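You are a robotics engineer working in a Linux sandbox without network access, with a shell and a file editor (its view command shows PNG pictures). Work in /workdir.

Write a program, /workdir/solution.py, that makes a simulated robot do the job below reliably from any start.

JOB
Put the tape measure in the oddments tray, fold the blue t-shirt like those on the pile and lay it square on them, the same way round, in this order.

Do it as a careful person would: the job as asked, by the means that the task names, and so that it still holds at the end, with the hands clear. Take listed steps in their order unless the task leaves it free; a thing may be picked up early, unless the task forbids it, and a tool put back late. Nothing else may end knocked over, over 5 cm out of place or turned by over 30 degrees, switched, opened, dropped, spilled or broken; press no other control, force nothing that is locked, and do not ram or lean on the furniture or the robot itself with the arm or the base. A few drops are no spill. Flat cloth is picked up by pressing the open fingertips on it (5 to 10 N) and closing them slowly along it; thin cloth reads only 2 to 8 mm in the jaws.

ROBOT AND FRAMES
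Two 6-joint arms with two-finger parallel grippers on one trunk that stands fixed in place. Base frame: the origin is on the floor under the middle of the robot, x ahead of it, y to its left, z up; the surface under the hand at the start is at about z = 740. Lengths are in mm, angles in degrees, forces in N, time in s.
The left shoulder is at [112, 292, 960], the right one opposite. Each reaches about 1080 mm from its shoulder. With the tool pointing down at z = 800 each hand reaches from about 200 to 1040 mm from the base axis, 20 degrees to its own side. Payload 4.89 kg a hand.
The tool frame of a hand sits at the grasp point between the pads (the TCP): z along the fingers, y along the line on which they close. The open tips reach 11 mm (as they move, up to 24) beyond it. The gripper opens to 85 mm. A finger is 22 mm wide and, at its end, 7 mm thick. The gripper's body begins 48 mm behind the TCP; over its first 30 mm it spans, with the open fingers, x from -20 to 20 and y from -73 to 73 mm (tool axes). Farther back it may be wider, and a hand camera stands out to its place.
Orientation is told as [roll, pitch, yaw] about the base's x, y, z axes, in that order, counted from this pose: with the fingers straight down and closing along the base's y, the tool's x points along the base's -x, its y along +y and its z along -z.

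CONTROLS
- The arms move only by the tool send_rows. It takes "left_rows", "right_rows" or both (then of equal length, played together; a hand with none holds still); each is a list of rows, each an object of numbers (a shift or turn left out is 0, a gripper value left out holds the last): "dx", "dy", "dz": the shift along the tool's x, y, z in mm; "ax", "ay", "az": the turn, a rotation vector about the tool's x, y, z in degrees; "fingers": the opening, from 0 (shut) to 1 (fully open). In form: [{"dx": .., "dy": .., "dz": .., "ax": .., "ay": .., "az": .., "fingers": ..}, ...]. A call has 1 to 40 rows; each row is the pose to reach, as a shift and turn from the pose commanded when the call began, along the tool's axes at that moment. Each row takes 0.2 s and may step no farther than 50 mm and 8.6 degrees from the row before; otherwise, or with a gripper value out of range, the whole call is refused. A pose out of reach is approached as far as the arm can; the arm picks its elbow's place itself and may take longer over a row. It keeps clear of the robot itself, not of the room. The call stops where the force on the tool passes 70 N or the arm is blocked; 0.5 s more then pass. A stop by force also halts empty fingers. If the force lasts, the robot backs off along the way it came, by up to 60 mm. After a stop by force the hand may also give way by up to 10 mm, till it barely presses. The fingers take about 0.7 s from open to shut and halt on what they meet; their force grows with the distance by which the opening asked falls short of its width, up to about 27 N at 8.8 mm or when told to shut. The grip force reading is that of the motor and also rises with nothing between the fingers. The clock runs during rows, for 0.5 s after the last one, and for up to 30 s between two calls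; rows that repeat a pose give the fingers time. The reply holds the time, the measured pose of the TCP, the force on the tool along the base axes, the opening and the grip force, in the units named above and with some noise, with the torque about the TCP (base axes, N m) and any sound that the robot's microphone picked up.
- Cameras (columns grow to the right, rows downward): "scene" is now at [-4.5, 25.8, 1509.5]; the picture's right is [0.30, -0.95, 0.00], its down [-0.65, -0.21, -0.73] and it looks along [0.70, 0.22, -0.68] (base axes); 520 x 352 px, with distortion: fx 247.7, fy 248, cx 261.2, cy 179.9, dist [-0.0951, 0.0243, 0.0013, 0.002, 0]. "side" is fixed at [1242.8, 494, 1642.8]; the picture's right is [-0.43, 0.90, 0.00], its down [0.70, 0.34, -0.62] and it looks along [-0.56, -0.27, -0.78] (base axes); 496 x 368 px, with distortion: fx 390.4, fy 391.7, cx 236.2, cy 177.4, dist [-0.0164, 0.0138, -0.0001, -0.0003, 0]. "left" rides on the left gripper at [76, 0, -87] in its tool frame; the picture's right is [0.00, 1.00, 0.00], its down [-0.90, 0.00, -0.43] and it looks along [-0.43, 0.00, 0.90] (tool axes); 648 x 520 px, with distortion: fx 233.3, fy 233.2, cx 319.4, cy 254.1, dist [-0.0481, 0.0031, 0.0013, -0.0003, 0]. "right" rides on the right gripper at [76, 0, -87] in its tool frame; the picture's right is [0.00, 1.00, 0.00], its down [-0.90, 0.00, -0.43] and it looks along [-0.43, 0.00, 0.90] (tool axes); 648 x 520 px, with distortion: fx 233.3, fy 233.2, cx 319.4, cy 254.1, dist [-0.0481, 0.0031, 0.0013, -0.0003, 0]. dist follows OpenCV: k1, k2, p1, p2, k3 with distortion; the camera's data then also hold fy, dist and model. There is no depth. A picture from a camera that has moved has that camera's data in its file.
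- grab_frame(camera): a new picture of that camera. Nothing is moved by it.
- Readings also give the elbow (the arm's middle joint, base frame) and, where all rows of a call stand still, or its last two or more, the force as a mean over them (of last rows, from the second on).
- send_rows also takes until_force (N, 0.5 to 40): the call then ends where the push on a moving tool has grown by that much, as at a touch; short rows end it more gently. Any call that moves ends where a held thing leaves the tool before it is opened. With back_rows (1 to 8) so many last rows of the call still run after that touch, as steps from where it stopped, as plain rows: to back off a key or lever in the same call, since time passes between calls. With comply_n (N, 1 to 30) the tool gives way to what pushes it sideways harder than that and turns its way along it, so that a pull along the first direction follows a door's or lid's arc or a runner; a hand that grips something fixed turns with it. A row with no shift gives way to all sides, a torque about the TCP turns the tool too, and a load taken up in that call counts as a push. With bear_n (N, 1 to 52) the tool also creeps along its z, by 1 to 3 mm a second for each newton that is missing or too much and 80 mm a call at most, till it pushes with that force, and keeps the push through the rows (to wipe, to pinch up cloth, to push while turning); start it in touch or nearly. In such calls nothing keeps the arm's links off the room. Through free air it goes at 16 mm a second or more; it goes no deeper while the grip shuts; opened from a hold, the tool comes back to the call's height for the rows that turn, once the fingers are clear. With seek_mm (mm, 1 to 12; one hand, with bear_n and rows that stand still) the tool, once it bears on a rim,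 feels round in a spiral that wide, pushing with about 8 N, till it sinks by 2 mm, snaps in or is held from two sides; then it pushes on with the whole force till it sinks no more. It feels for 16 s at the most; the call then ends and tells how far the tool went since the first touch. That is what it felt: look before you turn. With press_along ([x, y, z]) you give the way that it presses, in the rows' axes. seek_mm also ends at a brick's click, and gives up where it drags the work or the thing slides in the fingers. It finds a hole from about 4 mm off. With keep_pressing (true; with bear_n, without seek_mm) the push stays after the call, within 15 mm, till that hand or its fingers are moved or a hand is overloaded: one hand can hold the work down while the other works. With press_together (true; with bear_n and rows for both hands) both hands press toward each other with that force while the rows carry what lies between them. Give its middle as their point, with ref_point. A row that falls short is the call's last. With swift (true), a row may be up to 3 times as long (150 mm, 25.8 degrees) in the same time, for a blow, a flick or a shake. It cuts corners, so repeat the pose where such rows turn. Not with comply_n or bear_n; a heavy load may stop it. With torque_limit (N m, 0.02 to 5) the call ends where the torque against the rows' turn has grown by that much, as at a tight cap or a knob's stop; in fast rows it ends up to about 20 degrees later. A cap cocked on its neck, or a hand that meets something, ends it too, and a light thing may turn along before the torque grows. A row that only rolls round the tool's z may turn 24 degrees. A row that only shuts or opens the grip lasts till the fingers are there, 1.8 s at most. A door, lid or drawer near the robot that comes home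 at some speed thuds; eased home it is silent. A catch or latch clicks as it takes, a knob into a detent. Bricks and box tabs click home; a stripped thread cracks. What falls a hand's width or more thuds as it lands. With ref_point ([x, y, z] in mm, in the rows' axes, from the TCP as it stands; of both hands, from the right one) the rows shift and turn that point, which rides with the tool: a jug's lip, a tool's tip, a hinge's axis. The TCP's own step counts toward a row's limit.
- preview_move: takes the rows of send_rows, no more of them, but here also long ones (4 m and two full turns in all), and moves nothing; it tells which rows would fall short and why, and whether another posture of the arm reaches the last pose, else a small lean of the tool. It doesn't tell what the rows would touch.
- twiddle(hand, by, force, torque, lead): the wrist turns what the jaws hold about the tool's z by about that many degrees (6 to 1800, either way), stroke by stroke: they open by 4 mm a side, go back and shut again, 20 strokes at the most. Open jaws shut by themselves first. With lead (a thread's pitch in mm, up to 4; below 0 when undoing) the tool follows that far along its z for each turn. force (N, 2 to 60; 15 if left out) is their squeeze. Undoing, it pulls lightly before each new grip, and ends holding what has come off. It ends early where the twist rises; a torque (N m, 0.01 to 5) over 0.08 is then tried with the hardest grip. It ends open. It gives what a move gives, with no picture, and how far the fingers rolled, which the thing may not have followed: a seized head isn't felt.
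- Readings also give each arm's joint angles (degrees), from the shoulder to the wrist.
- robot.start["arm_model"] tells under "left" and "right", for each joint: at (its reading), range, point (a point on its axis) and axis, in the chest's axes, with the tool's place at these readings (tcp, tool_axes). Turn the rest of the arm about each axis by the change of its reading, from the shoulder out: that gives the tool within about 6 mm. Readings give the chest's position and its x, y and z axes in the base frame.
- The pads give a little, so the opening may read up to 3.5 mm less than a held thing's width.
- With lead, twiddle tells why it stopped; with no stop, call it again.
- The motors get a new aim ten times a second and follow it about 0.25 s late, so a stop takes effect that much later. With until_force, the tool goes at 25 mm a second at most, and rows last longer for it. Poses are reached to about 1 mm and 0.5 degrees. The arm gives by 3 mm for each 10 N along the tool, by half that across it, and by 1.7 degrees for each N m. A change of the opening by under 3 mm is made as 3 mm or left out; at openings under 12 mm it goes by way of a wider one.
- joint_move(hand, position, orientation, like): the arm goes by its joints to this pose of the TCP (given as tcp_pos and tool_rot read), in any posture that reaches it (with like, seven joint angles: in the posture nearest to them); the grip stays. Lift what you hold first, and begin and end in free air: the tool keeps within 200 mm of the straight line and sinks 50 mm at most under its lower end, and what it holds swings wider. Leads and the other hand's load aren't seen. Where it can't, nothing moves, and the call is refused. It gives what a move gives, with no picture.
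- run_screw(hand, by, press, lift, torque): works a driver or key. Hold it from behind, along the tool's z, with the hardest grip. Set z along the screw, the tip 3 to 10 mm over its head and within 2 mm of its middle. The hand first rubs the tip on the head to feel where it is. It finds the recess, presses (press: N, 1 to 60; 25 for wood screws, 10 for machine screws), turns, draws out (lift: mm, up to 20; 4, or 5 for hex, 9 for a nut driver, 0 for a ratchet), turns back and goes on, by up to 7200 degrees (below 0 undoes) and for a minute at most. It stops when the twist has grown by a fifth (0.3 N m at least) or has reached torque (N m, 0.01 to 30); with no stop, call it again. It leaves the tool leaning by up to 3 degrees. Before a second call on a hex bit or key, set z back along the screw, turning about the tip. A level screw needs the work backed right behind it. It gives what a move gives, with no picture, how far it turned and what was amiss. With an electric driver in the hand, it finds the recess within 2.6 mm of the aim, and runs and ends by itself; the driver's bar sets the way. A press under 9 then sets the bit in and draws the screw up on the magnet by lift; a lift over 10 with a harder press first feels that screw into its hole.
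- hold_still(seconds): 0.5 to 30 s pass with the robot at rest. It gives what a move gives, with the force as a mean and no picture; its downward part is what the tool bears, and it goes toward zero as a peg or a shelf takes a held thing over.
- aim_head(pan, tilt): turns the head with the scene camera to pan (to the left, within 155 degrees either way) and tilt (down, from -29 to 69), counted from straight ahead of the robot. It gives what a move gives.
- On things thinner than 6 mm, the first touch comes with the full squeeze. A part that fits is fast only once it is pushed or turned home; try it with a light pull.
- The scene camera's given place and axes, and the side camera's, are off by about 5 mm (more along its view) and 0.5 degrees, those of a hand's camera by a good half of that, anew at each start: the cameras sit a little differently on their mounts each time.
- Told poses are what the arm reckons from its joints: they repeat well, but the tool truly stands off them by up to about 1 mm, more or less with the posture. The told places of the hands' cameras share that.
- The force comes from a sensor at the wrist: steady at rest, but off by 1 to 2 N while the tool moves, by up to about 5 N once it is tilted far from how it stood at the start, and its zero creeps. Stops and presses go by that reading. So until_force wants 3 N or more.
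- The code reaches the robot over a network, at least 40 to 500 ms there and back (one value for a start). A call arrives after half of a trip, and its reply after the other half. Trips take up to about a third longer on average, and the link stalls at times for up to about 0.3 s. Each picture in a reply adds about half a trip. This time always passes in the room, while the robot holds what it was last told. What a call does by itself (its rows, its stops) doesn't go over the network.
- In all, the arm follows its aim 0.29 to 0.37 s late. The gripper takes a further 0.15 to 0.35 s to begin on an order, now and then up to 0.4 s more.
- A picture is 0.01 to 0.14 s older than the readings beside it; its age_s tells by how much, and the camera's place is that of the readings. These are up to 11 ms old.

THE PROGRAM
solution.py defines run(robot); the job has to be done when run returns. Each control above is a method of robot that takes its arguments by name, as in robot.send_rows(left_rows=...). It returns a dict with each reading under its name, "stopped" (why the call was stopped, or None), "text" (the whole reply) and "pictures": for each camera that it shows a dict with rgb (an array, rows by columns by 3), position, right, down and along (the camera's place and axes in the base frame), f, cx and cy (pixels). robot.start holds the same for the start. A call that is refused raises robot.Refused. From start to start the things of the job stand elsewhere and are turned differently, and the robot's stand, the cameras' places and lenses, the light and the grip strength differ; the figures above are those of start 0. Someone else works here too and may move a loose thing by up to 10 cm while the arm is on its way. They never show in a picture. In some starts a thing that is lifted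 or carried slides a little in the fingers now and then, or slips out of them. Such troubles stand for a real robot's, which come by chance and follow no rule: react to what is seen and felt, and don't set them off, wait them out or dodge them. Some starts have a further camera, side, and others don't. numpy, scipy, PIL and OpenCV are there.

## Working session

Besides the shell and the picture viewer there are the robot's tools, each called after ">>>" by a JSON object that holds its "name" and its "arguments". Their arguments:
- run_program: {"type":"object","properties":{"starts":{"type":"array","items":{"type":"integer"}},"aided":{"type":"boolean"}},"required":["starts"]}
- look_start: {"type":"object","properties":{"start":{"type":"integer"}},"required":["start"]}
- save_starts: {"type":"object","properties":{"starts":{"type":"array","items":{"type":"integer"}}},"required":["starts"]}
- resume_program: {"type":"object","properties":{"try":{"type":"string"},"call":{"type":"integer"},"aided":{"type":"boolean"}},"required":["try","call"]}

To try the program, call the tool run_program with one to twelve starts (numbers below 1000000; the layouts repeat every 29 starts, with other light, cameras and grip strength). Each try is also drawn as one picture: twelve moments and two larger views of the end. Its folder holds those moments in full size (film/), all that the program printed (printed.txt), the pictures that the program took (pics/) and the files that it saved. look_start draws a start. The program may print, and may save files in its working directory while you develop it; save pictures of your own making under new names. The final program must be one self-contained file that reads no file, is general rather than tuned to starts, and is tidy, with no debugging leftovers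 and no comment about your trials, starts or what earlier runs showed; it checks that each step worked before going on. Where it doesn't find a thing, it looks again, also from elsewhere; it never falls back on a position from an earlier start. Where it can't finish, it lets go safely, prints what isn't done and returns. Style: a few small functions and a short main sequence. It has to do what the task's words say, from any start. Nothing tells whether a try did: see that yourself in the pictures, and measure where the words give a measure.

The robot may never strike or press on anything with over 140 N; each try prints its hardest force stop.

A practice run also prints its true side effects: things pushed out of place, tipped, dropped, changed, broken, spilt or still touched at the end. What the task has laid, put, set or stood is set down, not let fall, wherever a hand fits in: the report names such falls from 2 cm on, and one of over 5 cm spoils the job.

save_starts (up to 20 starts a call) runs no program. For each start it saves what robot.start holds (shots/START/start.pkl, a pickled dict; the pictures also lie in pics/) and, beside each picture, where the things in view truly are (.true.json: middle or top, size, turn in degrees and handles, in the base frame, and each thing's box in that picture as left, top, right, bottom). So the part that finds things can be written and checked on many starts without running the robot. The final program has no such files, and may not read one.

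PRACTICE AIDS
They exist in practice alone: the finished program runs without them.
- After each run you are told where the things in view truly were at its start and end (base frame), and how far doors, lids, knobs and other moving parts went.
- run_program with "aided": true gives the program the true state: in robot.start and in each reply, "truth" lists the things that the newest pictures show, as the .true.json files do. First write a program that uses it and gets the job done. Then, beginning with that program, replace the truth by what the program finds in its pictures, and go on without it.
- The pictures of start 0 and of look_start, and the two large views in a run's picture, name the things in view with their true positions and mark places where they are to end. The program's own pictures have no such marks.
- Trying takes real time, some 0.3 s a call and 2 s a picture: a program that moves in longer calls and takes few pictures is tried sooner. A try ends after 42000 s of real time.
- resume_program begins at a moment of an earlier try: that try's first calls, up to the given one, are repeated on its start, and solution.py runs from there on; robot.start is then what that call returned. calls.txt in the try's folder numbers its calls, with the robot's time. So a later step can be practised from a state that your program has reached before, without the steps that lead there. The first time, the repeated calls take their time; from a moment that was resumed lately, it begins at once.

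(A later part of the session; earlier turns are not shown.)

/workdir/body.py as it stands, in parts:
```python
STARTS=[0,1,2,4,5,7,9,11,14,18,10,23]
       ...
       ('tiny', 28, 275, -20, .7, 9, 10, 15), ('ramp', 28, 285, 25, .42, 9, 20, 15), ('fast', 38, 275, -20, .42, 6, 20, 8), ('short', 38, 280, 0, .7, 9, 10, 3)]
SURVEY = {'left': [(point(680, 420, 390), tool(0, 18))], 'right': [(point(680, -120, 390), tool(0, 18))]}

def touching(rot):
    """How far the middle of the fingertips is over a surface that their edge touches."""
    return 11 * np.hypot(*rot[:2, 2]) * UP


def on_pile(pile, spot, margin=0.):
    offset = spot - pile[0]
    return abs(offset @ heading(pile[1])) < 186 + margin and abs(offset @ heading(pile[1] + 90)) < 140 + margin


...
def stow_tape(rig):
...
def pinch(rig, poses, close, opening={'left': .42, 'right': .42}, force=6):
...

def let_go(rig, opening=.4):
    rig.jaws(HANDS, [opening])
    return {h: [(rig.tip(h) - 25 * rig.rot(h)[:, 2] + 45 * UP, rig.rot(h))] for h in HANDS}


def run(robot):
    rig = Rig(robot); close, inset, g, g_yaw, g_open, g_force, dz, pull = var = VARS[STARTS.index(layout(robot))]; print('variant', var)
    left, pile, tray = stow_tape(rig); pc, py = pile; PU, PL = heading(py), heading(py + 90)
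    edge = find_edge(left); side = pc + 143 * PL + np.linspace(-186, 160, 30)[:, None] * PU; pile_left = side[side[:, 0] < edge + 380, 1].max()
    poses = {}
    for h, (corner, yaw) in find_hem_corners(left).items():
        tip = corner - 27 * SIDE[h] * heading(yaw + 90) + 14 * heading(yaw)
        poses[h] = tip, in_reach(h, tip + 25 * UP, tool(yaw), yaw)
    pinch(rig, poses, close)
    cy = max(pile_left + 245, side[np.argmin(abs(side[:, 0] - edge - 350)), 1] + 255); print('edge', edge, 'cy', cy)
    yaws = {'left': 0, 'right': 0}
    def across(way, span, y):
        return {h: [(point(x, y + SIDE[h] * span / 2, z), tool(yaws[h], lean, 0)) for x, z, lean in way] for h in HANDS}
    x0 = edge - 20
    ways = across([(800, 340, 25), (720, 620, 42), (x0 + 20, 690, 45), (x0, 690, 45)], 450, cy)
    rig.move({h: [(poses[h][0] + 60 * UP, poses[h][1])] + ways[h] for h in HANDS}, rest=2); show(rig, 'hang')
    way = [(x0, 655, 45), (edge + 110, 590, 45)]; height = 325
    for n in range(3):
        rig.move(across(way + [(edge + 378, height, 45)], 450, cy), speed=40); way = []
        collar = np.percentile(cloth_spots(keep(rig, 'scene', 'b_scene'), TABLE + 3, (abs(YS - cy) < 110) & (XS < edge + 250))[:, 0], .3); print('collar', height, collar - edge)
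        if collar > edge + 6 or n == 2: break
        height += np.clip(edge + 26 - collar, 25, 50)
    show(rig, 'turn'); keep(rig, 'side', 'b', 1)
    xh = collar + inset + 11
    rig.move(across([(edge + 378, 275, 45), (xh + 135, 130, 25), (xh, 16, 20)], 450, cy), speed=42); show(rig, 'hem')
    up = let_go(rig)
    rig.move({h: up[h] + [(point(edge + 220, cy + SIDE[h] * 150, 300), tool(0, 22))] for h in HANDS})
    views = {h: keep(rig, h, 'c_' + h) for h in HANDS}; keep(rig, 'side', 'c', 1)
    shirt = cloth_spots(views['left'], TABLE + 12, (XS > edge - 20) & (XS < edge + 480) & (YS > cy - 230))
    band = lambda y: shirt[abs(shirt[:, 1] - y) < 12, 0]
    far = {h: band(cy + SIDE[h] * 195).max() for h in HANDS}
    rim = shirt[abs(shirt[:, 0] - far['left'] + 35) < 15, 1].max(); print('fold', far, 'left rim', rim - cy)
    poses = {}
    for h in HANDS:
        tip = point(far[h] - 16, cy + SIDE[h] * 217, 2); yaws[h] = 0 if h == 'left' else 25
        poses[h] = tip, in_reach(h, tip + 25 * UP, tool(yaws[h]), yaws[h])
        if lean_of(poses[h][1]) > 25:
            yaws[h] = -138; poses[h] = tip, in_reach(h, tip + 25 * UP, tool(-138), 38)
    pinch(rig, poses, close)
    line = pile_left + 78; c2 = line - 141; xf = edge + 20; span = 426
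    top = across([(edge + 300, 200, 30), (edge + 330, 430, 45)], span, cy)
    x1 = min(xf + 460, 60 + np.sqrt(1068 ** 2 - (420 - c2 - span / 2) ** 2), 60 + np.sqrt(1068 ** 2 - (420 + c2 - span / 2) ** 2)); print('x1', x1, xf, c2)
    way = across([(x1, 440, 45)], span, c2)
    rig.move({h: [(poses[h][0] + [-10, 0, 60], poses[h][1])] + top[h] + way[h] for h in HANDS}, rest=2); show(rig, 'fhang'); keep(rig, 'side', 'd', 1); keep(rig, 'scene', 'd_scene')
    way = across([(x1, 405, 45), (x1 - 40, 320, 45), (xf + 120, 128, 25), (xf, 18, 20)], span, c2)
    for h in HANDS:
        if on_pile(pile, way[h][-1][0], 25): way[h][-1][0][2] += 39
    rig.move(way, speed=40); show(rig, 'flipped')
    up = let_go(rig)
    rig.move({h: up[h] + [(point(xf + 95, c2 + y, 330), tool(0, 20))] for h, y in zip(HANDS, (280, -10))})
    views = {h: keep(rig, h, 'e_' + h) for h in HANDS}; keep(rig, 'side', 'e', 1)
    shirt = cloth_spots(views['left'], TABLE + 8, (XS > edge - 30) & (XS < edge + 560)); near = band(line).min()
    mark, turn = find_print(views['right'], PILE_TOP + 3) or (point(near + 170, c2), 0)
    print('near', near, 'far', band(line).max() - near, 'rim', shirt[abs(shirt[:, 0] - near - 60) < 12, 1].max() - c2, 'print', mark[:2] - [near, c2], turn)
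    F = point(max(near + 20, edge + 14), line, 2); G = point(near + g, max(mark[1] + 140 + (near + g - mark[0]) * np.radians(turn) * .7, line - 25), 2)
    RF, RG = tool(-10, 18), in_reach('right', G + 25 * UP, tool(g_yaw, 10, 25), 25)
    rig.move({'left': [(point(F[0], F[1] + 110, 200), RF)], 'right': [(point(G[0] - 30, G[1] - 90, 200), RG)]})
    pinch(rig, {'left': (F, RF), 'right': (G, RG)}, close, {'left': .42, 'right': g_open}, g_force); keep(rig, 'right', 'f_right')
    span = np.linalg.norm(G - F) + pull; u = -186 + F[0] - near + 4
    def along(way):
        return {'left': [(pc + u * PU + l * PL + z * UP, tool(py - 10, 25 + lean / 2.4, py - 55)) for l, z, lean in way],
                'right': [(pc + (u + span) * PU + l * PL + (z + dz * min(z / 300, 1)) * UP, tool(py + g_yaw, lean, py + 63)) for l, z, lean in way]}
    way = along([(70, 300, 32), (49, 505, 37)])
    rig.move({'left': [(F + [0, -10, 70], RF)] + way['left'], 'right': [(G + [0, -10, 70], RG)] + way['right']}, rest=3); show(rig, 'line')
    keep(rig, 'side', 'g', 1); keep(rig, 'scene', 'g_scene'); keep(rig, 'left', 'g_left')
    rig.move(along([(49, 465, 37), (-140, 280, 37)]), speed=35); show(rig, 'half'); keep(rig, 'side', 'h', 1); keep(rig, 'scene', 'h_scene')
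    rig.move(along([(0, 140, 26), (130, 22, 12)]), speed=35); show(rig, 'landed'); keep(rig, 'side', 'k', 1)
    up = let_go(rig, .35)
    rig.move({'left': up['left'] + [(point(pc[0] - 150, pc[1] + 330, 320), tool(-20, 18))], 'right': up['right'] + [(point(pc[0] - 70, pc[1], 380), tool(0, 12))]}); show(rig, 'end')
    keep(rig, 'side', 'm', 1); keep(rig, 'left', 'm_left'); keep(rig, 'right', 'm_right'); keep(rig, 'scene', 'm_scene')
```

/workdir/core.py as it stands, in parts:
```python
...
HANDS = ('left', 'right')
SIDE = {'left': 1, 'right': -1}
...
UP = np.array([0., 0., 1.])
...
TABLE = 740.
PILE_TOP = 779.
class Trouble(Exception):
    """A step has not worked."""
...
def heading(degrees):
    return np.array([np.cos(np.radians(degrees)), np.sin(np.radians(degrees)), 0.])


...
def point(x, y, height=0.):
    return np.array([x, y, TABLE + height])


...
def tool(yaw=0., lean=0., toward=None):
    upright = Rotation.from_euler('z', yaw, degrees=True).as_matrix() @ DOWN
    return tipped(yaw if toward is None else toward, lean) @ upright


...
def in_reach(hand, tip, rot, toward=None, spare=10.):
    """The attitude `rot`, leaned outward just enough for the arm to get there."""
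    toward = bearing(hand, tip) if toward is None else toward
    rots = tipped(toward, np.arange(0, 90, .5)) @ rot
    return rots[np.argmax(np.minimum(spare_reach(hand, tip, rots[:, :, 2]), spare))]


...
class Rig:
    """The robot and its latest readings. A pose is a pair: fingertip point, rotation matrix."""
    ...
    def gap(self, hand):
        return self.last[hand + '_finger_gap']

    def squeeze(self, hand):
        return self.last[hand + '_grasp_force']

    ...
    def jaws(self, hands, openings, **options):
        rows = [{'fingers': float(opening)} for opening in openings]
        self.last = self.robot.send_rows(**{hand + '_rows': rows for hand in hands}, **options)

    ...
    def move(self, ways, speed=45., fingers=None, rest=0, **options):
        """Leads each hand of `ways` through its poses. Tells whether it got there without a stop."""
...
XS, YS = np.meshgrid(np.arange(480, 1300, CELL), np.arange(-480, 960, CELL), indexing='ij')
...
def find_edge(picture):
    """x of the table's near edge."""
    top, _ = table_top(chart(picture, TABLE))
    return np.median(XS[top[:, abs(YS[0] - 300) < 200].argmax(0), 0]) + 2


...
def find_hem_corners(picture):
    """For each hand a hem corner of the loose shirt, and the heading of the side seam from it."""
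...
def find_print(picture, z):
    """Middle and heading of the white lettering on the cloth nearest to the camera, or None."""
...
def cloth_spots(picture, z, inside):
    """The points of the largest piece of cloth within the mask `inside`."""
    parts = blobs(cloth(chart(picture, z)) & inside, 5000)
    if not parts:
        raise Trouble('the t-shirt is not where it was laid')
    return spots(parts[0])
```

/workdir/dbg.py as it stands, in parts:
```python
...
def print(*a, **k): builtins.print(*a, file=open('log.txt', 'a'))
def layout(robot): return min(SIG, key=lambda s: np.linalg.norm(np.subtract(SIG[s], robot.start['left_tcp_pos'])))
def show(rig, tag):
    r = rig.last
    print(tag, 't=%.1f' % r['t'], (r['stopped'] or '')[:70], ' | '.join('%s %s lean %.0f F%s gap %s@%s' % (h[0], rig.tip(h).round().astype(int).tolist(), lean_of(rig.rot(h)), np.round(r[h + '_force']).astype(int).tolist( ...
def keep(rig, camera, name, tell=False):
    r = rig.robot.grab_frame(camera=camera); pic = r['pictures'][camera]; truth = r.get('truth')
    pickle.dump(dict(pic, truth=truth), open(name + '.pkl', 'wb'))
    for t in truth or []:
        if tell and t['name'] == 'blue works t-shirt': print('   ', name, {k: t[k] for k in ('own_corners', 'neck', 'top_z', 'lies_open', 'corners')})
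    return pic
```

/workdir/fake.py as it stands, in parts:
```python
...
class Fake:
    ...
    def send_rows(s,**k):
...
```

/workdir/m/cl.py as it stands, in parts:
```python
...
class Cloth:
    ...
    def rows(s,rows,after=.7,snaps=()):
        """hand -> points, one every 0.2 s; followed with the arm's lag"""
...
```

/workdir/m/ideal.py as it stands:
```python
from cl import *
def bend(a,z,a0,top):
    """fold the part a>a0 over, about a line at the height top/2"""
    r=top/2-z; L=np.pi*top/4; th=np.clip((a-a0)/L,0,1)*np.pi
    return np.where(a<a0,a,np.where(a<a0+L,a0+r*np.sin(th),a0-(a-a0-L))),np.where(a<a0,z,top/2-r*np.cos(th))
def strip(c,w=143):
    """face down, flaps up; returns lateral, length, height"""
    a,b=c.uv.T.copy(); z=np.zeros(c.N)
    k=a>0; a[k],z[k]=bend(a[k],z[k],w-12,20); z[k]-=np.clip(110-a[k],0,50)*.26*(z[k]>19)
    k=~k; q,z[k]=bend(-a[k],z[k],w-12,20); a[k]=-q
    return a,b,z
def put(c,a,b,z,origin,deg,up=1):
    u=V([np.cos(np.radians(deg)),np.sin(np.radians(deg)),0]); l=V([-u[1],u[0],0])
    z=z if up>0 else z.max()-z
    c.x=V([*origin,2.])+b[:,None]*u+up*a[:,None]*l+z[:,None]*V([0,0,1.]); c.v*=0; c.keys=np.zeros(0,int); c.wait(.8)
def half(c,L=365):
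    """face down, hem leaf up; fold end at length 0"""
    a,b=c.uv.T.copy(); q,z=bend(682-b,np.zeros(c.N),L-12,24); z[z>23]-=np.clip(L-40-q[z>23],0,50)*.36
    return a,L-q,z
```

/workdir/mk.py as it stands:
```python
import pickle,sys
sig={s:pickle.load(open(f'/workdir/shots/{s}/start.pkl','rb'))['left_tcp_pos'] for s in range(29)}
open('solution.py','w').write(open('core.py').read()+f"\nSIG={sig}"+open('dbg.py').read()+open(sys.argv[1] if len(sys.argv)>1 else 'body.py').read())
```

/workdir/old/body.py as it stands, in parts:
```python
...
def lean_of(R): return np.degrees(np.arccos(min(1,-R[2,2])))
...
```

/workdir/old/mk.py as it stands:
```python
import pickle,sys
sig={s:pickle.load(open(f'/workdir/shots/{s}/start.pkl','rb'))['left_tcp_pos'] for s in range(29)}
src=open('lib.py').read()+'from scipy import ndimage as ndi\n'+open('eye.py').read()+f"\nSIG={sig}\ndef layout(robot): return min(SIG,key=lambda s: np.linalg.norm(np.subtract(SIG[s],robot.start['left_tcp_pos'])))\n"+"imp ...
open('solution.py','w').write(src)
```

```bash
cd /workdir; cat m/cl.py; cat m/q.py; cat arms.py; nproc
```

```text
"""small cloth model of my own, fitted to what the pictures show (mm, s; unit vertex mass)"""
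import os; os.environ['OPENBLAS_NUM_THREADS']='1'
import numpy as np, cv2, copy, pickle
from scipy.linalg.lapack import dptsv
from scipy.spatial import cKDTree
import scipy.sparse as sp
V=np.array
HALF=[(0,0),(256,0),(240,425),(283,402),(335,545),(195,632),(68,682),(35,666),(0,662)]
OUT=V(HALF+[(-a,b) for a,b in HALF[-2:0:-1]],np.float32)
def dot(a,b): return np.einsum('ij,ij->i',a,b)
def cross(a,b): return np.stack([a[:,1]*b[:,2]-a[:,2]*b[:,1],a[:,2]*b[:,0]-a[:,0]*b[:,2],a[:,0]*b[:,1]-a[:,1]*b[:,0]],1)
def snap(p):
    a=OUT.astype(float); b=np.roll(a,-1,0); t=np.clip(dot(p-a,b-a)/dot(b-a,b-a),0,1); q=a+t[:,None]*(b-a)
    return q[np.linalg.norm(q-p,axis=1).argmin()]
class Cloth:
    def __init__(s,h=25.,c=15.,shear=5e4,stretch=4e6,mu=.7,muc=.6,drag=2.6e-3,thick=4.5):
        s.mu,s.muc,s.drag,s.thick,s.h=mu,muc,drag,thick,h; s.dt=1e-3
        nj=int(340/h)+1; cells=[(i,j) for i in range(int(690/h)+1) for j in range(-nj,nj) if cv2.pointPolygonTest(OUT,((j+.5)*h,(i+.5)*h),False)>0]
        cnt={}
        for i,j in cells:
            for k in((i,j),(i+1,j),(i,j+1),(i+1,j+1)): cnt[k]=cnt.get(k,0)+1
        keys=sorted(cnt); ix={k:n for n,k in enumerate(keys)}; s.ij=V(keys)
        uv=V([(j*h,i*h) for i,j in keys],float)
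        for n,k in enumerate(keys):
            if cnt[k]<4: uv[n]+=.75*(snap(uv[n])-uv[n])
        s.uv=uv; N=s.N=len(uv); tris=[]; dg=[]; E=[set(),set()]
        for i,j in cells:
            a,b,cc,d=ix[i,j],ix[i,j+1],ix[i+1,j+1],ix[i+1,j]
            tris+=[(a,b,cc),(a,cc,d)] if (i+j)%2 else [(a,b,d),(b,cc,d)]; dg+=[(a,cc),(b,d)]
            E[0]|={(i,j,a,b),(i+1,j,d,cc)}; E[1]|={(j,i,a,d),(j+1,i,b,cc)}
        s.T=V(tris); s.dg=V(dg); s.dl=np.linalg.norm(uv[s.dg[:,0]]-uv[s.dg[:,1]],axis=1); s.shear=shear
        s.G=[]
        for e in E:
            e=V(sorted(e)); a,b=e[:,2].copy(),e[:,3].copy(); s.G.append((a,b,np.linalg.norm(uv[a]-uv[b],axis=1),(b[:-1]==a[1:])*1.))
        s.alpha=1/stretch/s.dt**2
        inc=lambda e: sp.csr_matrix((np.r_[-np.ones(len(e)),np.ones(len(e))],(np.r_[np.arange(len(e)),np.arange(len(e))],np.r_[e[:,0],e[:,1]])),shape=(len(e),N))
        s.Dg=inc(s.dg); s.DgT=s.Dg.T.tocsr()
        rows=[]
        for (i,j),n in ix.items():
            for a,b in(((i-1,j),(i+1,j)),((i,j-1),(i,j+1))):
                if a in ix and b in ix:
                    la,lb=np.linalg.norm(uv[ix[a]]-uv[n]),np.linalg.norm(uv[ix[b]]-uv[n]); la,lb=max(la,h*.5),max(lb,h*.5)
                    rows.append({ix[a]:2*lb/(la+lb),n:-2,ix[b]:2*la/(la+lb)})
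        for i,j in cells: rows.append({ix[i,j]:1,ix[i+1,j+1]:1,ix[i,j+1]:-1,ix[i+1,j]:-1})
        B=sp.lil_matrix((len(rows),N))
        for r,d in enumerate(rows):
            for k,v in d.items(): B[r,k]=v
        s.B=B.tocsr(); s.BT=(s.B.T*(9810*c**3/h**4)).tocsr()
        s.VT=sp.csr_matrix((np.ones(s.T.size),(s.T.ravel(),np.repeat(np.arange(len(s.T)),3))),shape=(N,len(s.T)))
        s.cuv=uv[s.T].mean(1); s.pins={}; s.hand={}; s.t=0; s.k=0; s.pile=None; s.edge=600; s.keys=np.zeros(0,int); s.sg=np.zeros(0); s.film=[]; s.T0=s.T.T.copy()
        s.place()
    def place(s,origin=(300,250),deg=0,face=1,z=2):
        u=V([np.cos(np.radians(deg)),np.sin(np.radians(deg)),0]); l=V([-u[1],u[0],0])
        s.x=V([*origin,z])+s.uv[:,1:]*u-face*s.uv[:,:1]*l; s.v=np.zeros_like(s.x); s.keys=np.zeros(0,int); s.sg=np.zeros(0)
    def near(s,a,b): return int(np.linalg.norm(s.uv-(a,b),axis=1).argmin())
    def at(s,a,b): n=s.near(a,b); return s.x[n].copy()
    def hold(s,h,ids,p=None):
        ids=np.atleast_1d(ids); p=s.x[ids].mean(0) if p is None else V(p,float); s.hand[h]=p; s.pins[h]=(ids,s.x[ids]-p); s.a0=s.angle()
    def pinch(s,h,p,r=19,layers=9):
        d=np.linalg.norm(s.x[:,:2]-V(p)[:2],axis=1); ids=[]
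        for n in np.argsort(d):
            if d[n]>r and ids: break
            if all(np.linalg.norm(s.uv[n]-s.uv[m])>1.6*s.h for m in ids): ids.append(n)
        ids=sorted(ids,key=lambda n:-s.x[n,2])[:layers]; s.hold(h,ids,[p[0],p[1],s.x[ids,2].min()]); return s.uv[ids].round().astype(int).tolist()
    def angle(s): return np.arctan2(*(s.hand['left']-s.hand['right'])[1::-1]) if len(s.hand)>1 else 0
    def drop(s,*hs):
        for h in hs or list(s.pins): s.pins.pop(h,None)
    def pairs(s):
        x=s.x; a,b,c=(x[i] for i in s.T0); cen=(a+b+c)/3
        m=cKDTree(x).sparse_distance_matrix(cKDTree(cen),s.h*.8+12,output_type='ndarray'); i,t=m['i'],m['j']
        d=s.uv[i]-s.cuv[t]; k=dot(d,d)>(1.7*s.h)**2; i,t=i[k],t[k]
        n=cross(b-a,c-a); A=np.sqrt(dot(n,n))+1e-9; n/=A[:,None]; s.nv=s.VT@n; s.nv/=np.sqrt(dot(s.nv,s.nv))[:,None]+1e-9
        g1=cross(c-a,n)/A[:,None]; g2=cross(n,b-a)/A[:,None]
        r=x[i]-a[t]; d=dot(r,n[t]); w1=dot(r,g1[t]); w2=dot(r,g2[t]); w=np.stack([1-w1-w2,w1,w2],1)
        k=(w.min(1)>-.2)&(abs(d)<s.thick+9); i,t,d,w=i[k],t[k],d[k],w[k]
        key=i*4096+t; sg=np.where(d<0,-1.,1.)
        if len(s.keys) and len(key):
            j=np.searchsorted(s.keys,key).clip(0,len(s.keys)-1); old=(s.keys[j]==key)&(abs(d)<7); sg[old]=s.sg[j[old]]
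        o=np.argsort(key); s.keys,s.sg=key[o],sg[o]
        k=d*sg<s.thick+4; i,t,w,sg=i[k],t[k],w[k].clip(0,1),sg[k]; M=len(i)
        if not M: s.C=None; return
        s.C=sp.csr_matrix((np.c_[np.ones(M),-w].ravel(),np.c_[i,s.T[t]].ravel(),np.arange(0,4*M+1,4)),shape=(M,s.N)); s.CT=s.C.T; s.cn=n[t]*sg[:,None]; load=abs(s.CT)@np.ones(M); s.cw=1/np.maximum(abs(s.C)@load,1.5)
    def ground(s,p):
        d=p[:,2]-1.5; n=np.zeros_like(p); n[:,2]=1
        e=s.edge-1.5-p[:,0]
        if e.max()>-8:
            a,b=np.maximum(e+8,0),np.maximum(d+8,0); k=a>0; L=np.hypot(a[k],b[k]); d[k]=L-8; n[k,0]=-a[k]/L; n[k,2]=b[k]/L
        if s.pile is not None:
            c,deg=s.pile; u=V([np.cos(np.radians(deg)),np.sin(np.radians(deg)),0]); l=V([-u[1],u[0],0]); r=p-V([*c,0]); a,b=r@u,r@l
            q=np.maximum(np.stack([abs(a)-172+14,abs(b)-138+14,r[:,2]-39+14],1),0); L=np.sqrt(dot(q,q))+1e-9; k=L-15.5<d
            d[k]=L[k]-15.5; q=q[k]/L[k,None]; n[k]=(q[:,0]*np.sign(a[k]))[:,None]*u+(q[:,1]*np.sign(b[k]))[:,None]*l+q[:,2:]*V([0,0,1.])
        return d,n
    def step(s):
        dt=s.dt; x,v=s.x,s.v
        if s.k%6==0: s.pairs()
        s.k+=1; s.t+=dt
        d=s.Dg@x; L=np.sqrt(dot(d,d)); e=s.B@(x+.008*v); q=dot(e,e)/(2*s.h)**2; f=-(s.BT@(e*(1+q*(.7+3*q*q)).clip(0,5)[:,None]))-s.DgT@(d*(s.shear*(L-s.dl)/L*(1+(abs(L/s.dl-1)/.2)**2).clip(0,6))[:,None]); f[:,2]-=9810
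        vn=dot(v,s.nv); f-=s.nv*(vn*(s.drag*abs(vn)+1.))[:,None]+.3*v
        p=x+dt*(v+dt*f); w=np.ones(s.N)
        if s.pins: a=s.angle()-s.a0; R=V([[np.cos(a),np.sin(a),0],[-np.sin(a),np.cos(a),0],[0,0,1]])
        for h,(ids,off) in s.pins.items(): p[ids]=s.hand[h]+off@R; w[ids]=0
        if s.k%2==1: s.gd=s.ground(x)+(x.copy(),)
        for a,b,L0,link in s.G:
            d=p[b]-p[a]; L=np.sqrt(dot(d,d)); d/=L[:,None]
            lam=dptsv(w[a]+w[b]+s.alpha,-link*w[a[1:]]*dot(d[:-1],d[1:]),L-L0)[2]; d*=lam[:,None]
            p[a]+=w[a,None]*d; p[b]-=w[b,None]*d
        if s.C is not None:
            gap=s.thick-dot(s.C@x,s.cn); want=np.where(gap>0,.05*np.minimum(gap,6),gap); lam=0
            for it in range(2):
                r=s.C@(p-x); rn=dot(r,s.cn); new=np.maximum(lam+(want-rn)*s.cw,0); j=s.cn*(new-lam)[:,None]; lam=new
                if it: r-=s.cn*rn[:,None]; j-=r*np.minimum(s.cw,s.muc*lam/(np.sqrt(dot(r,r))+1e-9))[:,None]
                p+=w[:,None]*(s.CT@j)
        d,n,x0=s.gd; pen=np.maximum(-(d+dot(p-x0,n)),0)*w; r=p-x; r-=n*dot(r,n)[:,None]
        p+=n*np.minimum(pen,1)[:,None]-r*np.minimum(1,s.mu*pen/(np.sqrt(dot(r,r))+1e-9))[:,None]
        s.v=(p-x)/dt; s.x=p
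    def wait(s,t):
        for _ in range(int(t/s.dt)): s.step()
    def rows(s,rows,after=.7,snaps=()):
        """hand -> points, one every 0.2 s; followed with the arm's lag"""
        P={h:V([s.hand[h]]+list(r),float) for h,r in rows.items()}; n=len(next(iter(P.values())))-1; T=np.arange(int((n*.2+after)/s.dt))*s.dt
        ker=np.arange(700)*s.dt; ker=ker*np.exp(-ker/.06); ker/=ker.sum()
        Q={h:np.stack([np.convolve(np.interp(T,np.arange(n+1)*.2,p[:,i]-p[0,i]),ker)[:len(T)]+p[0,i] for i in range(3)],1) for h,p in P.items()}
        marks={int(f*n*200) for f in snaps}
        for k in range(len(T)):
            for h in Q: s.hand[h]=Q[h][k]
            s.step()
            if k in marks: s.snap()
    def go(s,speed=40,after=.7,snaps=(),**ways):
        tips={h:V([s.hand[h]]+list(w),float) for h,w in ways.items()}
        knots=np.r_[0,np.cumsum(np.max([np.linalg.norm(np.diff(t,axis=0),axis=1) for t in tips.values()],0)/speed+1e-6)]
        n=int(np.ceil(knots[-1]+2)); w=np.ones(n)
        if n>=4: w[[0,-1]]=1/3; w[[1,-2]]=2/3
        q=np.cumsum(w)/w.sum()*knots[-1]
        s.rows({h:np.stack([np.interp(q,knots,t[:,i]) for i in range(3)],1) for h,t in tips.items()},after,snaps)
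    def both(s,W,**k): s.go(left=[w[0] for w in W],right=[w[1] for w in W],**k)
    def snap(s,tag='',views='o'):
        for v in views: s.film.append(s.draw(v,tag))
    def draw(s,view='t',tag='',S=400):
        az,el={'t':(0,90),'o':(205,35),'r':(-20,30),'s':(90,4),'f':(0,4),'u':(0,-90)}[view]; az,el=np.radians([az,el])
        fw=V([np.cos(az)*np.cos(el),np.sin(az)*np.cos(el),-np.sin(el)]); rt=V([np.sin(az),-np.cos(az),0]); dn=np.cross(fw,rt)
        c=(s.x.max(0)+s.x.min(0))/2; k=S/max(520,1.1*np.ptp(s.x@rt),1.1*np.ptp(s.x@dn)); im=np.full((S,S,3),235,np.uint8)
        pr=lambda P:(np.stack([(P-c)@rt,(P-c)@dn],-1)*k*16+S*8).astype(np.int32)
        for X in range(600,1301,100): cv2.polylines(im,[pr(V([[max(X,s.edge),-500,0],[max(X,s.edge),900,0]]))],0,(190,190,170),1,16,4)
        for Y in range(-500,901,100): cv2.polylines(im,[pr(V([[s.edge,Y,0],[1300,Y,0]]))],0,(190,190,170),1,16,4)
        box=None
        if s.pile is not None:
            pc,deg=s.pile; u=V([np.cos(np.radians(deg)),np.sin(np.radians(deg)),0]); l=V([-u[1],u[0],0]); box=pr(V([V([*pc,39])+a*186*u+b*143*l for a,b in((1,1),(1,-1),(-1,-1),(-1,1))])); cv2.fillConvexPoly(im,box,(200,220,200),16,4)
        X=s.x[s.T]; n=cross(X[:,1]-X[:,0],X[:,2]-X[:,0]); n/=np.linalg.norm(n,axis=1)[:,None]+1e-9; P=pr(X); light=-fw+.6*rt-.6*dn; light/=np.linalg.norm(light)
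        a,b=s.cuv.T; neck=np.hypot(a,(b-682)*.9)<75; prt=(abs(a)<70)&(abs(b-462)<25); slv=(abs(a)>np.interp(b,[425,632],[240,195]))&(b>390)
        zb=np.full((S,S),1e9); D=(X-c)@fw; Pf=P/16.
        for t in range(len(X)):
            q=Pf[t]; x0,y0=np.maximum(q.min(0).astype(int),0); x1,y1=np.minimum(q.max(0).astype(int)+2,S); den=(q[1,0]-q[0,0])*(q[2,1]-q[0,1])-(q[2,0]-q[0,0])*(q[1,1]-q[0,1])
            if abs(den)<1e-3 or x1<=x0 or y1<=y0: continue
            gx,gy=np.arange(x0,x1)[None]-q[0,0],np.arange(y0,y1)[:,None]-q[0,1]
            w1=(gx*(q[2,1]-q[0,1])-gy*(q[2,0]-q[0,0]))/den; w2=(gy*(q[1,0]-q[0,0])-gx*(q[1,1]-q[0,1]))/den; z=D[t,0]+w1*(D[t,1]-D[t,0])+w2*(D[t,2]-D[t,0])
            m=(w1>=0)&(w2>=0)&(w1+w2<=1)&(z<zb[y0:y1,x0:x1]); zb[y0:y1,x0:x1][m]=z[m]
            col=((255,255,255) if prt[t] else (30,60,120) if neck[t] else (60,170,210) if slv[t] else (70,125,225)) if n[t]@fw<0 else ((150,70,30) if neck[t] else (240,190,90) if slv[t] else (235,140,80))
            im[y0:y1,x0:x1][m]=V(col)*(.35+.65*abs(n[t]@light))
        zz=np.minimum(zb,2000); im[(abs(zz-np.roll(zz,1,0))>3/k+2)|(abs(zz-np.roll(zz,1,1))>3/k+2)]//=2
        if box is not None and view in 'tu': cv2.polylines(im,[box],1,(255,0,0),1,16,4)
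        for h in s.pins: cv2.circle(im,tuple(map(int,pr(s.hand[h])//16)),4,(255,0,0) if h=='left' else (0,160,0),-1)
        cv2.putText(im,f'{tag} {s.t:.1f}',(4,14),0,.45,(0,0,0),1); return im
    def save(s,name): f=s.film; s.film=[]; pickle.dump(s,open(name,'wb')); s.film=f
    def report(s):
        pc,deg=s.pile; u=V([np.cos(np.radians(deg)),np.sin(np.radians(deg)),0]); l=V([-u[1],u[0],0]); r=s.x-V([*pc,39]); a,b=r@u,r@l
        return 'u %.0f %.0f l %.0f %.0f top %.0f neck %s'%(a.min()+186,a.max()-186,b.min()+143,b.max()-143,r[:,2].max(),V([a,b])[:,s.near(0,662)].round())
def load(n): return pickle.load(open(n,'rb'))
def sheet(ims,cols=4,name='/workdir/v/t.png',scale=1):
    ims=ims+[ims[0]*0]*(-len(ims)%cols); out=np.vstack([np.hstack(ims[i:i+cols]) for i in range(0,len(ims),cols)])
    cv2.imwrite(name,cv2.resize(out,None,fx=scale,fy=scale,interpolation=cv2.INTER_AREA)[...,::-1])
def pmap(f,args):
    import multiprocessing as mp
    with mp.Pool(2) as p: return p.map(f,args,1)
from ideal import *
H=lambda t:V([np.cos(np.radians(t)),np.sin(np.radians(t)),0])
I=lambda p:np.round(p).astype(int).tolist()
def hang(kw,pile,edge=600,cy=250):
    c=Cloth(**kw); c.edge=0; c.place((620,cy),0,1)
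    c.hold('left',c.near(-228,15)); c.hold('right',c.near(228,15)); c.w=c.hand['left'][1]-cy-5; c.cy=cy
    c.both(across(c,[(800,350),(800,690)]),speed=60); c.edge=edge; c.pile=pile
    c.both(across(c,[(edge-8,690)]),after=1.); return c
def across(c,way): return [(V([x,c.cy+c.w,h]),V([x,c.cy-c.w,h])) for x,h in way]
def lay1(c,out,back,log):
    e=c.edge; c.both(across(c,[(e+x,h) for x,h in out]),speed=40); log.append('b neck %s'%I(c.at(0,662)-[e,c.cy,0])); c.snap('b','s')
    c.both(across(c,[(e+x,h) for x,h in back]),speed=42); c.drop(); c.wait(.5)
    c.far=[c.x[abs(c.x[:,1]-c.cy-s*195)<15,0].max() for s in(1,-1)]
    log.append('c fold %s hem %s neck %s'%(I(V(c.far)-e),I(c.at(-256,0)-[e,c.cy,0]),I(c.at(0,662)-[e,c.cy,0])))
def flip(c,way,log,xf=30):
    e=c.edge; pc,py=c.pile; cy=c.cy
    for h,s,f in zip(('left','right'),(1,-1),c.far): c.pinch(h,(f-16,cy+s*210))
    c.w=(c.hand['left'][1]-c.hand['right'][1])/2-2; xf+=e
    c.both(across(c,[(e+300,200),(e+300,420)]),speed=45,after=0); c.line=pc[1]+143+30+72; c.cy=c.line-143
    c.both(across(c,[(xf+way[0][0],430)]),speed=45,after=1.1); log.append('d hem %s neck %s'%(I(c.at(-256,0)-[xf,c.cy,0]),I(c.at(0,662)-[xf,c.cy,0])))
    W=across(c,[(xf+x,h) for x,h in way]); W[-1][1][2]+=39*(abs(xf-pc[0])<210)
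    c.both(W,speed=40,snaps=(.6,)); c.drop(); c.wait(.5); c.snap('e','u'); c.near_=c.x[abs(c.x[:,1]-c.line)<15,0].min()
    log.append('e hem %s %s neck %s'%tuple(I(p-[c.near_,c.cy,0]) for p in(c.at(-256,0),c.at(256,0),c.at(0,662))))
def zig(c,log,g=262,layers=9,way=((49,468),(-140,280),(0,145),(130,22)),pull=3,dz=0):
    pc,py=V([*c.pile[0],39.]),c.pile[1]; c.pinch('left',(c.near_+20,c.line)); log.append('G %s'%c.pinch('right',(c.near_+g,c.line),r=15,layers=layers))
    d=g-20+pull
    def O(l,h): return pc-164*H(py)+l*H(py+90)+[0,0,h],pc+(d-164)*H(py)+l*H(py+90)+[0,0,h+dz*min(h/300,1)]
    c.both([(c.hand['left']+[0,-10,70],c.hand['right']+[0,-10,70]),O(70,300),O(way[0][0],510)],speed=45,after=1.3); c.snap('g','s')
    c.both([O(*q) for q in way[:2]],speed=35,after=.9); c.both([O(*q) for q in way[2:]],speed=35); c.drop(); c.wait(.6); c.snap('m','t'); log.append(c.report())
def f(kw):
    log=[str(kw)]; c=hang(kw,((850,-170),0)); lay1(c,[(-8,662),(110,585),(378,280)],[(230,125),(98,16)],log)
    flip(c,[(400,385),(200,205),(60,85),(0,18)],log); zig(c,log); print(*log,sep="\n  ",flush=True); return c.film
KW=[dict(c=cc,shear=sh,h=22.7) for cc,sh in((13,2e4),(18,2e4),(15,.8e4),(20,5e4))]
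if __name__=='__main__': sheet(sum(pmap(f,KW),[]),5,scale=.8)
"""offline capsule model of both arms"""
import numpy as np
from lib import BASE, unit, tool, TIP, slack, heading
def capsules(h,p,R,gap=30):
    side=1 if h=='left' else -1; B=BASE[h]; z=R[:,2]; p=np.asarray(p,float)
    W=p-242*z; d=W-B
    a=np.arctan2(d[1],d[0])+side*np.arcsin(min(1,134/np.hypot(d[0],d[1])))
    out=np.array([np.cos(a),np.sin(a),0]); n=np.array([-out[1],out[0],0]); inn=-side*n
    w=unit(np.cross(z,n)); K=W-100*w; K0=K-127*inn
    r,hz=(K-B)@out,(K-B)[2]; D=min(np.hypot(r,hz),816.9)
    el=np.arctan2(hz,r)+np.arccos((425**2+D*D-392**2)/(2*425*D))
    E=B+425*(np.cos(el)*out+[0,0,np.sin(el)])
    y=R[:,1]; cam=p+76*R[:,0]-87*z
    return dict(upper=(B+138*inn,E+138*inn,55),elbow=(E+145*inn,E-10*inn,58),fore=(E+7*inn,K0,42),w1=(K0-20*inn,K,42),w2=(K-25*w,W,42),w3=(W-25*z,p-150*z,42),body=(p-150*z,p-85*z,42),
        link=(p-62*z-48*y,p-62*z+48*y,22),f1=(p-45*z+(gap/2+8)*y,p+14*z+(gap/2+4)*y,12),f2=(p-45*z-(gap/2+8)*y,p+14*z-(gap/2+4)*y,12),cam=(cam,cam-30*z,22))
T=np.linspace(0,1,14)[:,None]
def pts(c):
    P=np.concatenate([a+(b-a)*T for a,b,r in c.values()]); r=np.repeat([v[2] for v in c.values()],len(T)); return P,r,np.repeat(list(c),len(T))
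def clearance(l,r):
    P,a,na=pts(capsules('left',*l)); Q,b,nb=pts(capsules('right',*r))
    D=np.linalg.norm(P[:,None]-Q[None],axis=2)-a[:,None]-b[None]; i,j=np.unravel_index(D.argmin(),D.shape)
    return round(D.min()),str(na[i]),str(nb[j])
def lowest(h,p,R):
    c=capsules(h,p,R); return min((round(min(a[2],b[2])-r),k) for k,(a,b,r) in c.items() if k[0]!='f' or k=='fore')
def at(tip,R): return np.array(tip,float)-TIP*R[:,2],R
if __name__=='__main__':
    from scipy.spatial.transform import Rotation as Rot
    from lib import DOWN
    E=lambda *e: Rot.from_euler('xyz',e,degrees=True).as_matrix()@DOWN
    print(clearance(([626.6,225.7,930.4],E(-1.6,-4.2,.9)),([653.5,128,1041.3],E(.3,-17.9,-.3))))
    print(clearance(([644,236,888],E(.3,-1.4,-13)),([653.5,128,1041.3],E(.3,-17.9,-.3))))
    print(capsules('left',[537.8,469.2,999.5],tool())['elbow'])
    print('B simultaneous: left H_r, right S_r')
    for ll,lr in ((0,30),(20,30),(25,35)): print(ll,lr,clearance(at([625,125,745],tool(0,ll,-70)),at([940,110,745],tool(0,lr,30))),slack('right',*at([940,110,745],tool(0,lr,30))))
    print('A simultaneous: left S_r, right H_r')
    for ll,lr in ((10,0),(20,20),(25,25)): print(ll,lr,clearance(at([945,110,745],tool(0,ll,-20)),at([625,125,745],tool(0,lr,90))),slack('left',*at([945,110,745],tool(0,ll,-20))))
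    print('B strip: left far, right near')
    for y in (280,380):
      for ll,lr in ((0,25),(15,30)): print(y,ll,lr,clearance(at([905,y,750],tool(-90,ll,-40)),at([655,y,750],tool(-90,lr,55))),slack('right',*at([655,y,750],tool(-90,lr,55))))
def roll(h,p,R):
    c=capsules(h,p,R); w=unit(c['w2'][1]-c['w2'][0]); return np.degrees(np.arctan2(np.cross(-w,R[:,0])@R[:,2],-w@R[:,0]))
2
```

```bash
cd /workdir; cp body.py old/body008.py; python3 - <<'E'
s=open('body.py').read()
a=s.index('#       close'); b=s.index('SURVEY =')
s=s[:a]+'''#       close   pd  G: off, yaw, opening, force, dz, pull
VARS=[ ('ramp', 335, -8, 10, .7, 7, 10, 8), ('fast', 335, 4, 0, .7, 7, 10, 8), ('ramp', 335, 14, 20, .55, 7, 10, 8), ('fast', 325, -20, 20, .9, 9, 20, 8),
       ('ramp', 325, -8, 0, .9, 9, 0, 8), ('ramp', 335, 4, 0, .55, 7, 20, 12), ('fast', 335, -8, 15, .7, 7, 10, 4), ('ramp', 325, -20, 0, .9, 9, 10, 12),
       ('fast', 335, 4, 25, .7, 7, 0, 4), ('fast', 340, 14, 0, .7, 7, 20, 4), ('ramp', 335, 4, 10, .9, 7, 0, 12), ('fast', 325, -8, 20, .55, 7, 20, 4)]
'''+s[b:]
a=s.index('def pinch'); b=s.index('def let_go')
s=s[:a]+'''def pinch(rig, poses, close='fast', opening={'left': .42, 'right': .42}, force=6):
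    rig.move({h: [(tip + 100 * UP, rot), (tip + 25 * UP, rot), (tip + 5 * UP + touching(rot), rot)] for h, (tip, rot) in poses.items()}, fingers=opening)
    show(rig, 'down'); rows = {}
    for h in poses:
        op = opening[h]
        if close == 'ramp': rows[h + '_rows'] = [dict(fingers=float(f), dx=.3 * (i % 2 + 1)) for i, f in enumerate([op] * 3 + list(np.linspace(op, .16, 8)[1:]) + [.02] * 3)]
        else: rows[h + '_rows'] = [dict(fingers=f) for f in [op, op, op, 0]]
    rig.last = rig.robot.send_rows(**rows, bear_n=force); show(rig, 'pinch')
    if close == 'ramp': rig.jaws(poses, [0]); show(rig, 'shut')
    weak = [h for h in poses if rig.squeeze(h) < 15]
    if weak: rig.jaws(weak, [.02, 0]); show(rig, 'again')


def held(rig, tag):
    show(rig, tag)
    if min(rig.gap(h) for h in HANDS) < .7: raise Trouble('lost')


'''+s[b:]
a=s.index('def run')
s=s[:a]+'''def run(robot):
    try: job(robot)
    except Trouble as t: print('trouble', t)


def job(robot):
    rig = Rig(robot); close, pd, off, g_yaw, g_open, g_force, dz, pull = var = VARS[STARTS.index(layout(robot))]; print('variant', var)
    left, pile, tray = stow_tape(rig); pc, py = pile; PU, PL = heading(py), heading(py + 90)
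    edge = find_edge(left); side = pc + 143 * PL + np.linspace(-186, 160, 30)[:, None] * PU; pile_left = side[side[:, 0] < edge + 380, 1].max()
    poses = {}
    for h, (corner, yaw) in find_hem_corners(left).items():
        tip = corner - 27 * SIDE[h] * heading(yaw + 90) + 14 * heading(yaw)
        poses[h] = tip, in_reach(h, tip + 25 * UP, tool(yaw), yaw)
    pinch(rig, poses)
    cy = max(pile_left + 245, side[np.argmin(abs(side[:, 0] - edge - 350)), 1] + 255); print('edge', edge, 'cy', cy)
    yaws = {'left': 0, 'right': 0}
    def across(way, span, y):
        return {h: [(point(x, y + SIDE[h] * span / 2, z), tool(yaws[h], lean, 0)) for x, z, lean in way] for h in HANDS}
    x0 = edge - 20
    ways = across([(800, 340, 25), (720, 620, 42), (x0 + 20, 690, 45), (x0, 690, 45)], 450, cy)
    rig.move({h: [(poses[h][0] + 60 * UP, poses[h][1])] + ways[h] for h in HANDS}, rest=2); held(rig, 'hang')
    way = [(x0, 655, 45), (edge + 110, 590, 45)]; height = 350
    for n in range(3):
        rig.move(across(way + [(edge + 378, height, 45)], 450, cy), speed=40); way = []
        collar = np.percentile(cloth_spots(keep(rig, 'scene', 'b_scene'), TABLE + 3, (abs(YS - cy) < 110) & (XS < edge + 250))[:, 0], .3); print('collar', height, collar - edge)
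        if collar > edge + 24 or n == 2: break
        height += np.clip(edge + 44 - collar, 20, 50)
    held(rig, 'turn'); keep(rig, 'side', 'b', 1)
    xh = max(collar - 21 - (2 * pd - 622) + 11, edge - 49)
    rig.move(across([(edge + 378, 290, 45), (xh + 150, 140, 25), (xh, 16, 20)], 450, cy), speed=42); held(rig, 'hem')
    up = let_go(rig)
    rig.move({h: up[h] + [(point(edge + 200, cy + SIDE[h] * 150, 300), tool(0, 22))] for h in HANDS})
    views = {h: keep(rig, h, 'c_' + h) for h in HANDS}; keep(rig, 'side', 'c', 1)
    shirt = cloth_spots(views['left'], TABLE + 12, (XS > edge - 20) & (XS < edge + 480) & (YS > cy - 230))
    band = lambda y: shirt[abs(shirt[:, 1] - y) < 12, 0]
    far = {h: band(cy + SIDE[h] * 195).max() for h in HANDS}
    rim = shirt[abs(shirt[:, 0] - far['left'] + 35) < 15, 1].max(); print('fold', far, 'left rim', rim - cy, 'xh', xh, 'room', [far[h] - xh + 11 - pd for h in HANDS])
    poses = {}
    for h in HANDS:
        tip = point(min(xh - 11 + pd, far[h] - 12), cy + SIDE[h] * 206, 2); yaws[h] = 0 if h == 'left' else 25
        poses[h] = tip, in_reach(h, tip + 25 * UP, tool(yaws[h]), yaws[h])
        if lean_of(poses[h][1]) > 25:
            yaws[h] = -138; poses[h] = tip, in_reach(h, tip + 25 * UP, tool(-138), 38)
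    pinch(rig, poses)
    line = side[np.argmin(abs(side[:, 0] - edge - 320)), 1] + 66; line = max(line, pile_left + 40); c2 = line - 141; xf = edge + 17; span = 404
    top = across([(edge + 300, 200, 30), (edge + 330, 440, 45)], span, cy)
    x1 = min(xf + 460, 60 + np.sqrt(1068 ** 2 - (420 - c2 - span / 2) ** 2), 60 + np.sqrt(1068 ** 2 - (420 + c2 - span / 2) ** 2)); print('x1', x1, xf, c2, yaws)
    way = across([(x1, 440, 45)], span, c2)
    rig.move({h: [(poses[h][0] + [-10, 0, 60], poses[h][1])] + top[h] + way[h] for h in HANDS}, rest=2); held(rig, 'fhang'); keep(rig, 'side', 'd', 1); keep(rig, 'scene', 'd_scene')
    way = across([(x1, 400, 45), (x1 - 10, 345, 45), (xf + 120, 128, 25), (xf, 18, 20)], span, c2)
    for h in HANDS:
        if on_pile(pile, way[h][-1][0], 25): way[h][-1][0][2] += 39
    rig.move(way, speed=40); held(rig, 'flipped')
    up = let_go(rig)
    rig.move({h: up[h] + [(point(xf + 130, c2 + y, 330), tool(0, 20))] for h, y in zip(HANDS, (280, -10))})
    views = {h: keep(rig, h, 'e_' + h) for h in HANDS}; keep(rig, 'side', 'e', 1)
    shirt = cloth_spots(views['left'], TABLE + 8, (XS > edge - 30) & (XS < edge + 560)); near = band(line).min()
    mark, turn = find_print(views['right'], PILE_TOP + 3) or (point(near + 150, c2), 0)
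    gy = np.clip(mark[1] + 140 + 160 * np.radians(turn) * .7, line - 15, line + 15); far = band(gy + 10).max()
    print('near', near, 'far', far - near, 'rim', shirt[abs(shirt[:, 0] - near - 60) < 12, 1].max() - c2, 'print', mark[:2] - [near, c2], turn)
    F = point(max(near + 20, edge + 16), line, 2); G = point(min(mark[0] + 169 + off + 10, far - 2), gy, 2); print('G', G - [near, line, 0])
    RF, RG = tool(-10, 18), in_reach('right', G + 25 * UP, tool(g_yaw, 15), g_yaw)
    rig.move({'left': [(point(F[0], F[1] + 110, 200), RF)], 'right': [(point(G[0] - 30, G[1] - 90, 200), RG)]})
    rig.move({'left': [(F + 100 * UP, RF)], 'right': [(G + 100 * UP, RG)]}, fingers={'left': .42, 'right': g_open}); keep(rig, 'right', 'f0_right')
    pinch(rig, {'left': (F, RF), 'right': (G, RG)}, close, {'left': .42, 'right': g_open}, g_force); keep(rig, 'right', 'f_right')
    rig.move({'left': [(F + [0, -10, 70], RF)], 'right': [(G + [0, -10, 70], RG)]}); held(rig, 'up'); keep(rig, 'right', 'f2_right'); keep(rig, 'side', 'f2', 1)
    span = np.linalg.norm(G - F) + pull; u = -182 + F[0] - near
    def along(way):
        return {'left': [(pc + u * PU + l * PL + z * UP, tool(py - 10, 25 + lean / 2.4, py - 55)) for l, z, lean in way],
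                'right': [(pc + (u + span) * PU + l * PL + (z + dz * min(z / 300, 1)) * UP, tool(py + g_yaw, lean, py + 63)) for l, z, lean in way]}
    rig.move(along([(70, 300, 32), (49, 505, 37)]), rest=3); held(rig, 'line')
    keep(rig, 'side', 'g', 1); keep(rig, 'scene', 'g_scene'); keep(rig, 'left', 'g_left')
    rig.move(along([(49, 465, 37), (-140, 280, 37)]), speed=35); show(rig, 'half'); keep(rig, 'side', 'h', 1); keep(rig, 'scene', 'h_scene')
    rig.move(along([(0, 140, 26), (130, 22, 12)]), speed=35); show(rig, 'landed'); keep(rig, 'side', 'k', 1)
    up = let_go(rig, .35)
    rig.move({'left': up['left'] + [(point(pc[0] - 150, pc[1] + 330, 320), tool(-20, 18))], 'right': up['right'] + [(point(pc[0] + 10, pc[1], 400), tool(0, 20))]}); show(rig, 'end')
    keep(rig, 'side', 'm', 1); keep(rig, 'left', 'm_left'); keep(rig, 'right', 'm_right'); keep(rig, 'scene', 'm_scene')
'''
open('body.py','w').write(s)
E
python3 mk.py; python3 fake.py 0 1 2 4 5 7 9 11 14 18 2>&1 | cut -c1-200
```

```text
  start 0 call 37 line [418] clear (65, 'f2', 'w2') slack (-11, 'right') low (872, 'cam') q7 41
  start 0 call 38 line [418] clear (37, 'f2', 'w2') slack (-7, 'right') low (905, 'upper') q7 47
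0 t 106
  start 1 call 37 line [418] clear (78, 'cam', 'elbow') slack (0, 'right') low (905, 'upper') q7 37
1 t 104
  start 2 call 32 line [418] clear (56, 'link', 'w2') slack (10, 'right') low (759, 'cam') q7 5
  start 2 call 33 line [418] clear (56, 'link', 'w2') slack (11, 'right') low (758, 'cam') q7 5
  start 2 call 34 line [418] clear (56, 'link', 'w2') slack (11, 'right') low (758, 'cam') q7 5
  start 2 call 35 line [418] clear (56, 'link', 'w2') slack (11, 'right') low (758, 'cam') q7 5
  start 2 call 36 line [418] clear (56, 'link', 'w2') slack (12, 'right') low (768, 'cam') q7 6
  start 2 call 37 line [418] clear (62, 'link', 'w2') slack (-21, 'right') low (833, 'cam') q7 20
  start 2 call 38 line [418] clear (121, 'cam', 'elbow') slack (-18, 'right') low (905, 'upper') q7 32
2 t 107
  start 4 call 36 line [418] clear (77, 'body', 'w2') slack (1, 'right') low (868, 'cam') q7 16
  start 4 call 37 line [418] clear (124, 'f2', 'w2') slack (0, 'right') low (905, 'upper') q7 28
4 t 104
5 t 106
  start 7 call 38 line [418] clear (74, 'cam', 'elbow') slack (1, 'right') low (905, 'upper') q7 36
7 t 106
  start 9 call 31 line [418] clear (46, 'body', 'w2') slack (10, 'right') low (782, 'cam') q7 12
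  start 9 call 32 line [418] clear (47, 'body', 'w2') slack (10, 'right') low (782, 'cam') q7 12
  start 9 call 33 line [418] clear (47, 'body', 'w2') slack (10, 'right') low (782, 'cam') q7 12
  start 9 call 35 line [418] clear (52, 'body', 'w2') slack (-22, 'right') low (854, 'cam') q7 13
  start 9 call 36 line [418] clear (121, 'f2', 'w2') slack (-19, 'right') low (905, 'upper') q7 24
  start 9 call 37 line [418] clear (89, 'f2', 'w2') slack (4, 'right') low (780, 'cam') q7 23
  start 9 call 38 line [418] clear (89, 'f2', 'w2') slack (10, 'right') low (780, 'cam') q7 5
9 t 96
  start 11 call 38 line [418] clear (96, 'cam', 'elbow') slack (0, 'right') low (905, 'upper') q7 38
11 t 106
  start 14 call 19 line [418] clear (326, 'link', 'link') slack (-4, 'right') low (905, 'upper') q7 23
  start 14 call 20 line [418] clear (242, 'upper', 'w3') slack (-3, 'right') low (812, 'cam') q7 41
  start 14 call 32 line [418] clear (59, 'link', 'w2') slack (10, 'right') low (753, 'cam') q7 2
  start 14 call 33 line [418] clear (59, 'link', 'w2') slack (10, 'right') low (753, 'cam') q7 2
  start 14 call 34 line [418] clear (59, 'link', 'w2') slack (10, 'right') low (753, 'cam') q7 2
  start 14 call 35 line [418] clear (58, 'link', 'w2') slack (12, 'right') low (763, 'cam') q7 3
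  start 14 call 36 line [418] clear (64, 'link', 'w2') slack (-9, 'right') low (826, 'cam') q7 8
  start 14 call 37 line [418] clear (156, 'f2', 'w2') slack (-6, 'right') low (905, 'upper') q7 17
  start 14 call 38 line [418] clear (128, 'f2', 'w2') slack (4, 'right') low (768, 'cam') q7 17
  start 14 call 39 line [418] clear (128, 'f2', 'w2') slack (4, 'right') low (767, 'cam') q7 6
  start 14 call 40 line [418] clear (131, 'f2', 'w2') slack (10, 'right') low (780, 'cam') q7 21
14 t 105
18 t 104
```

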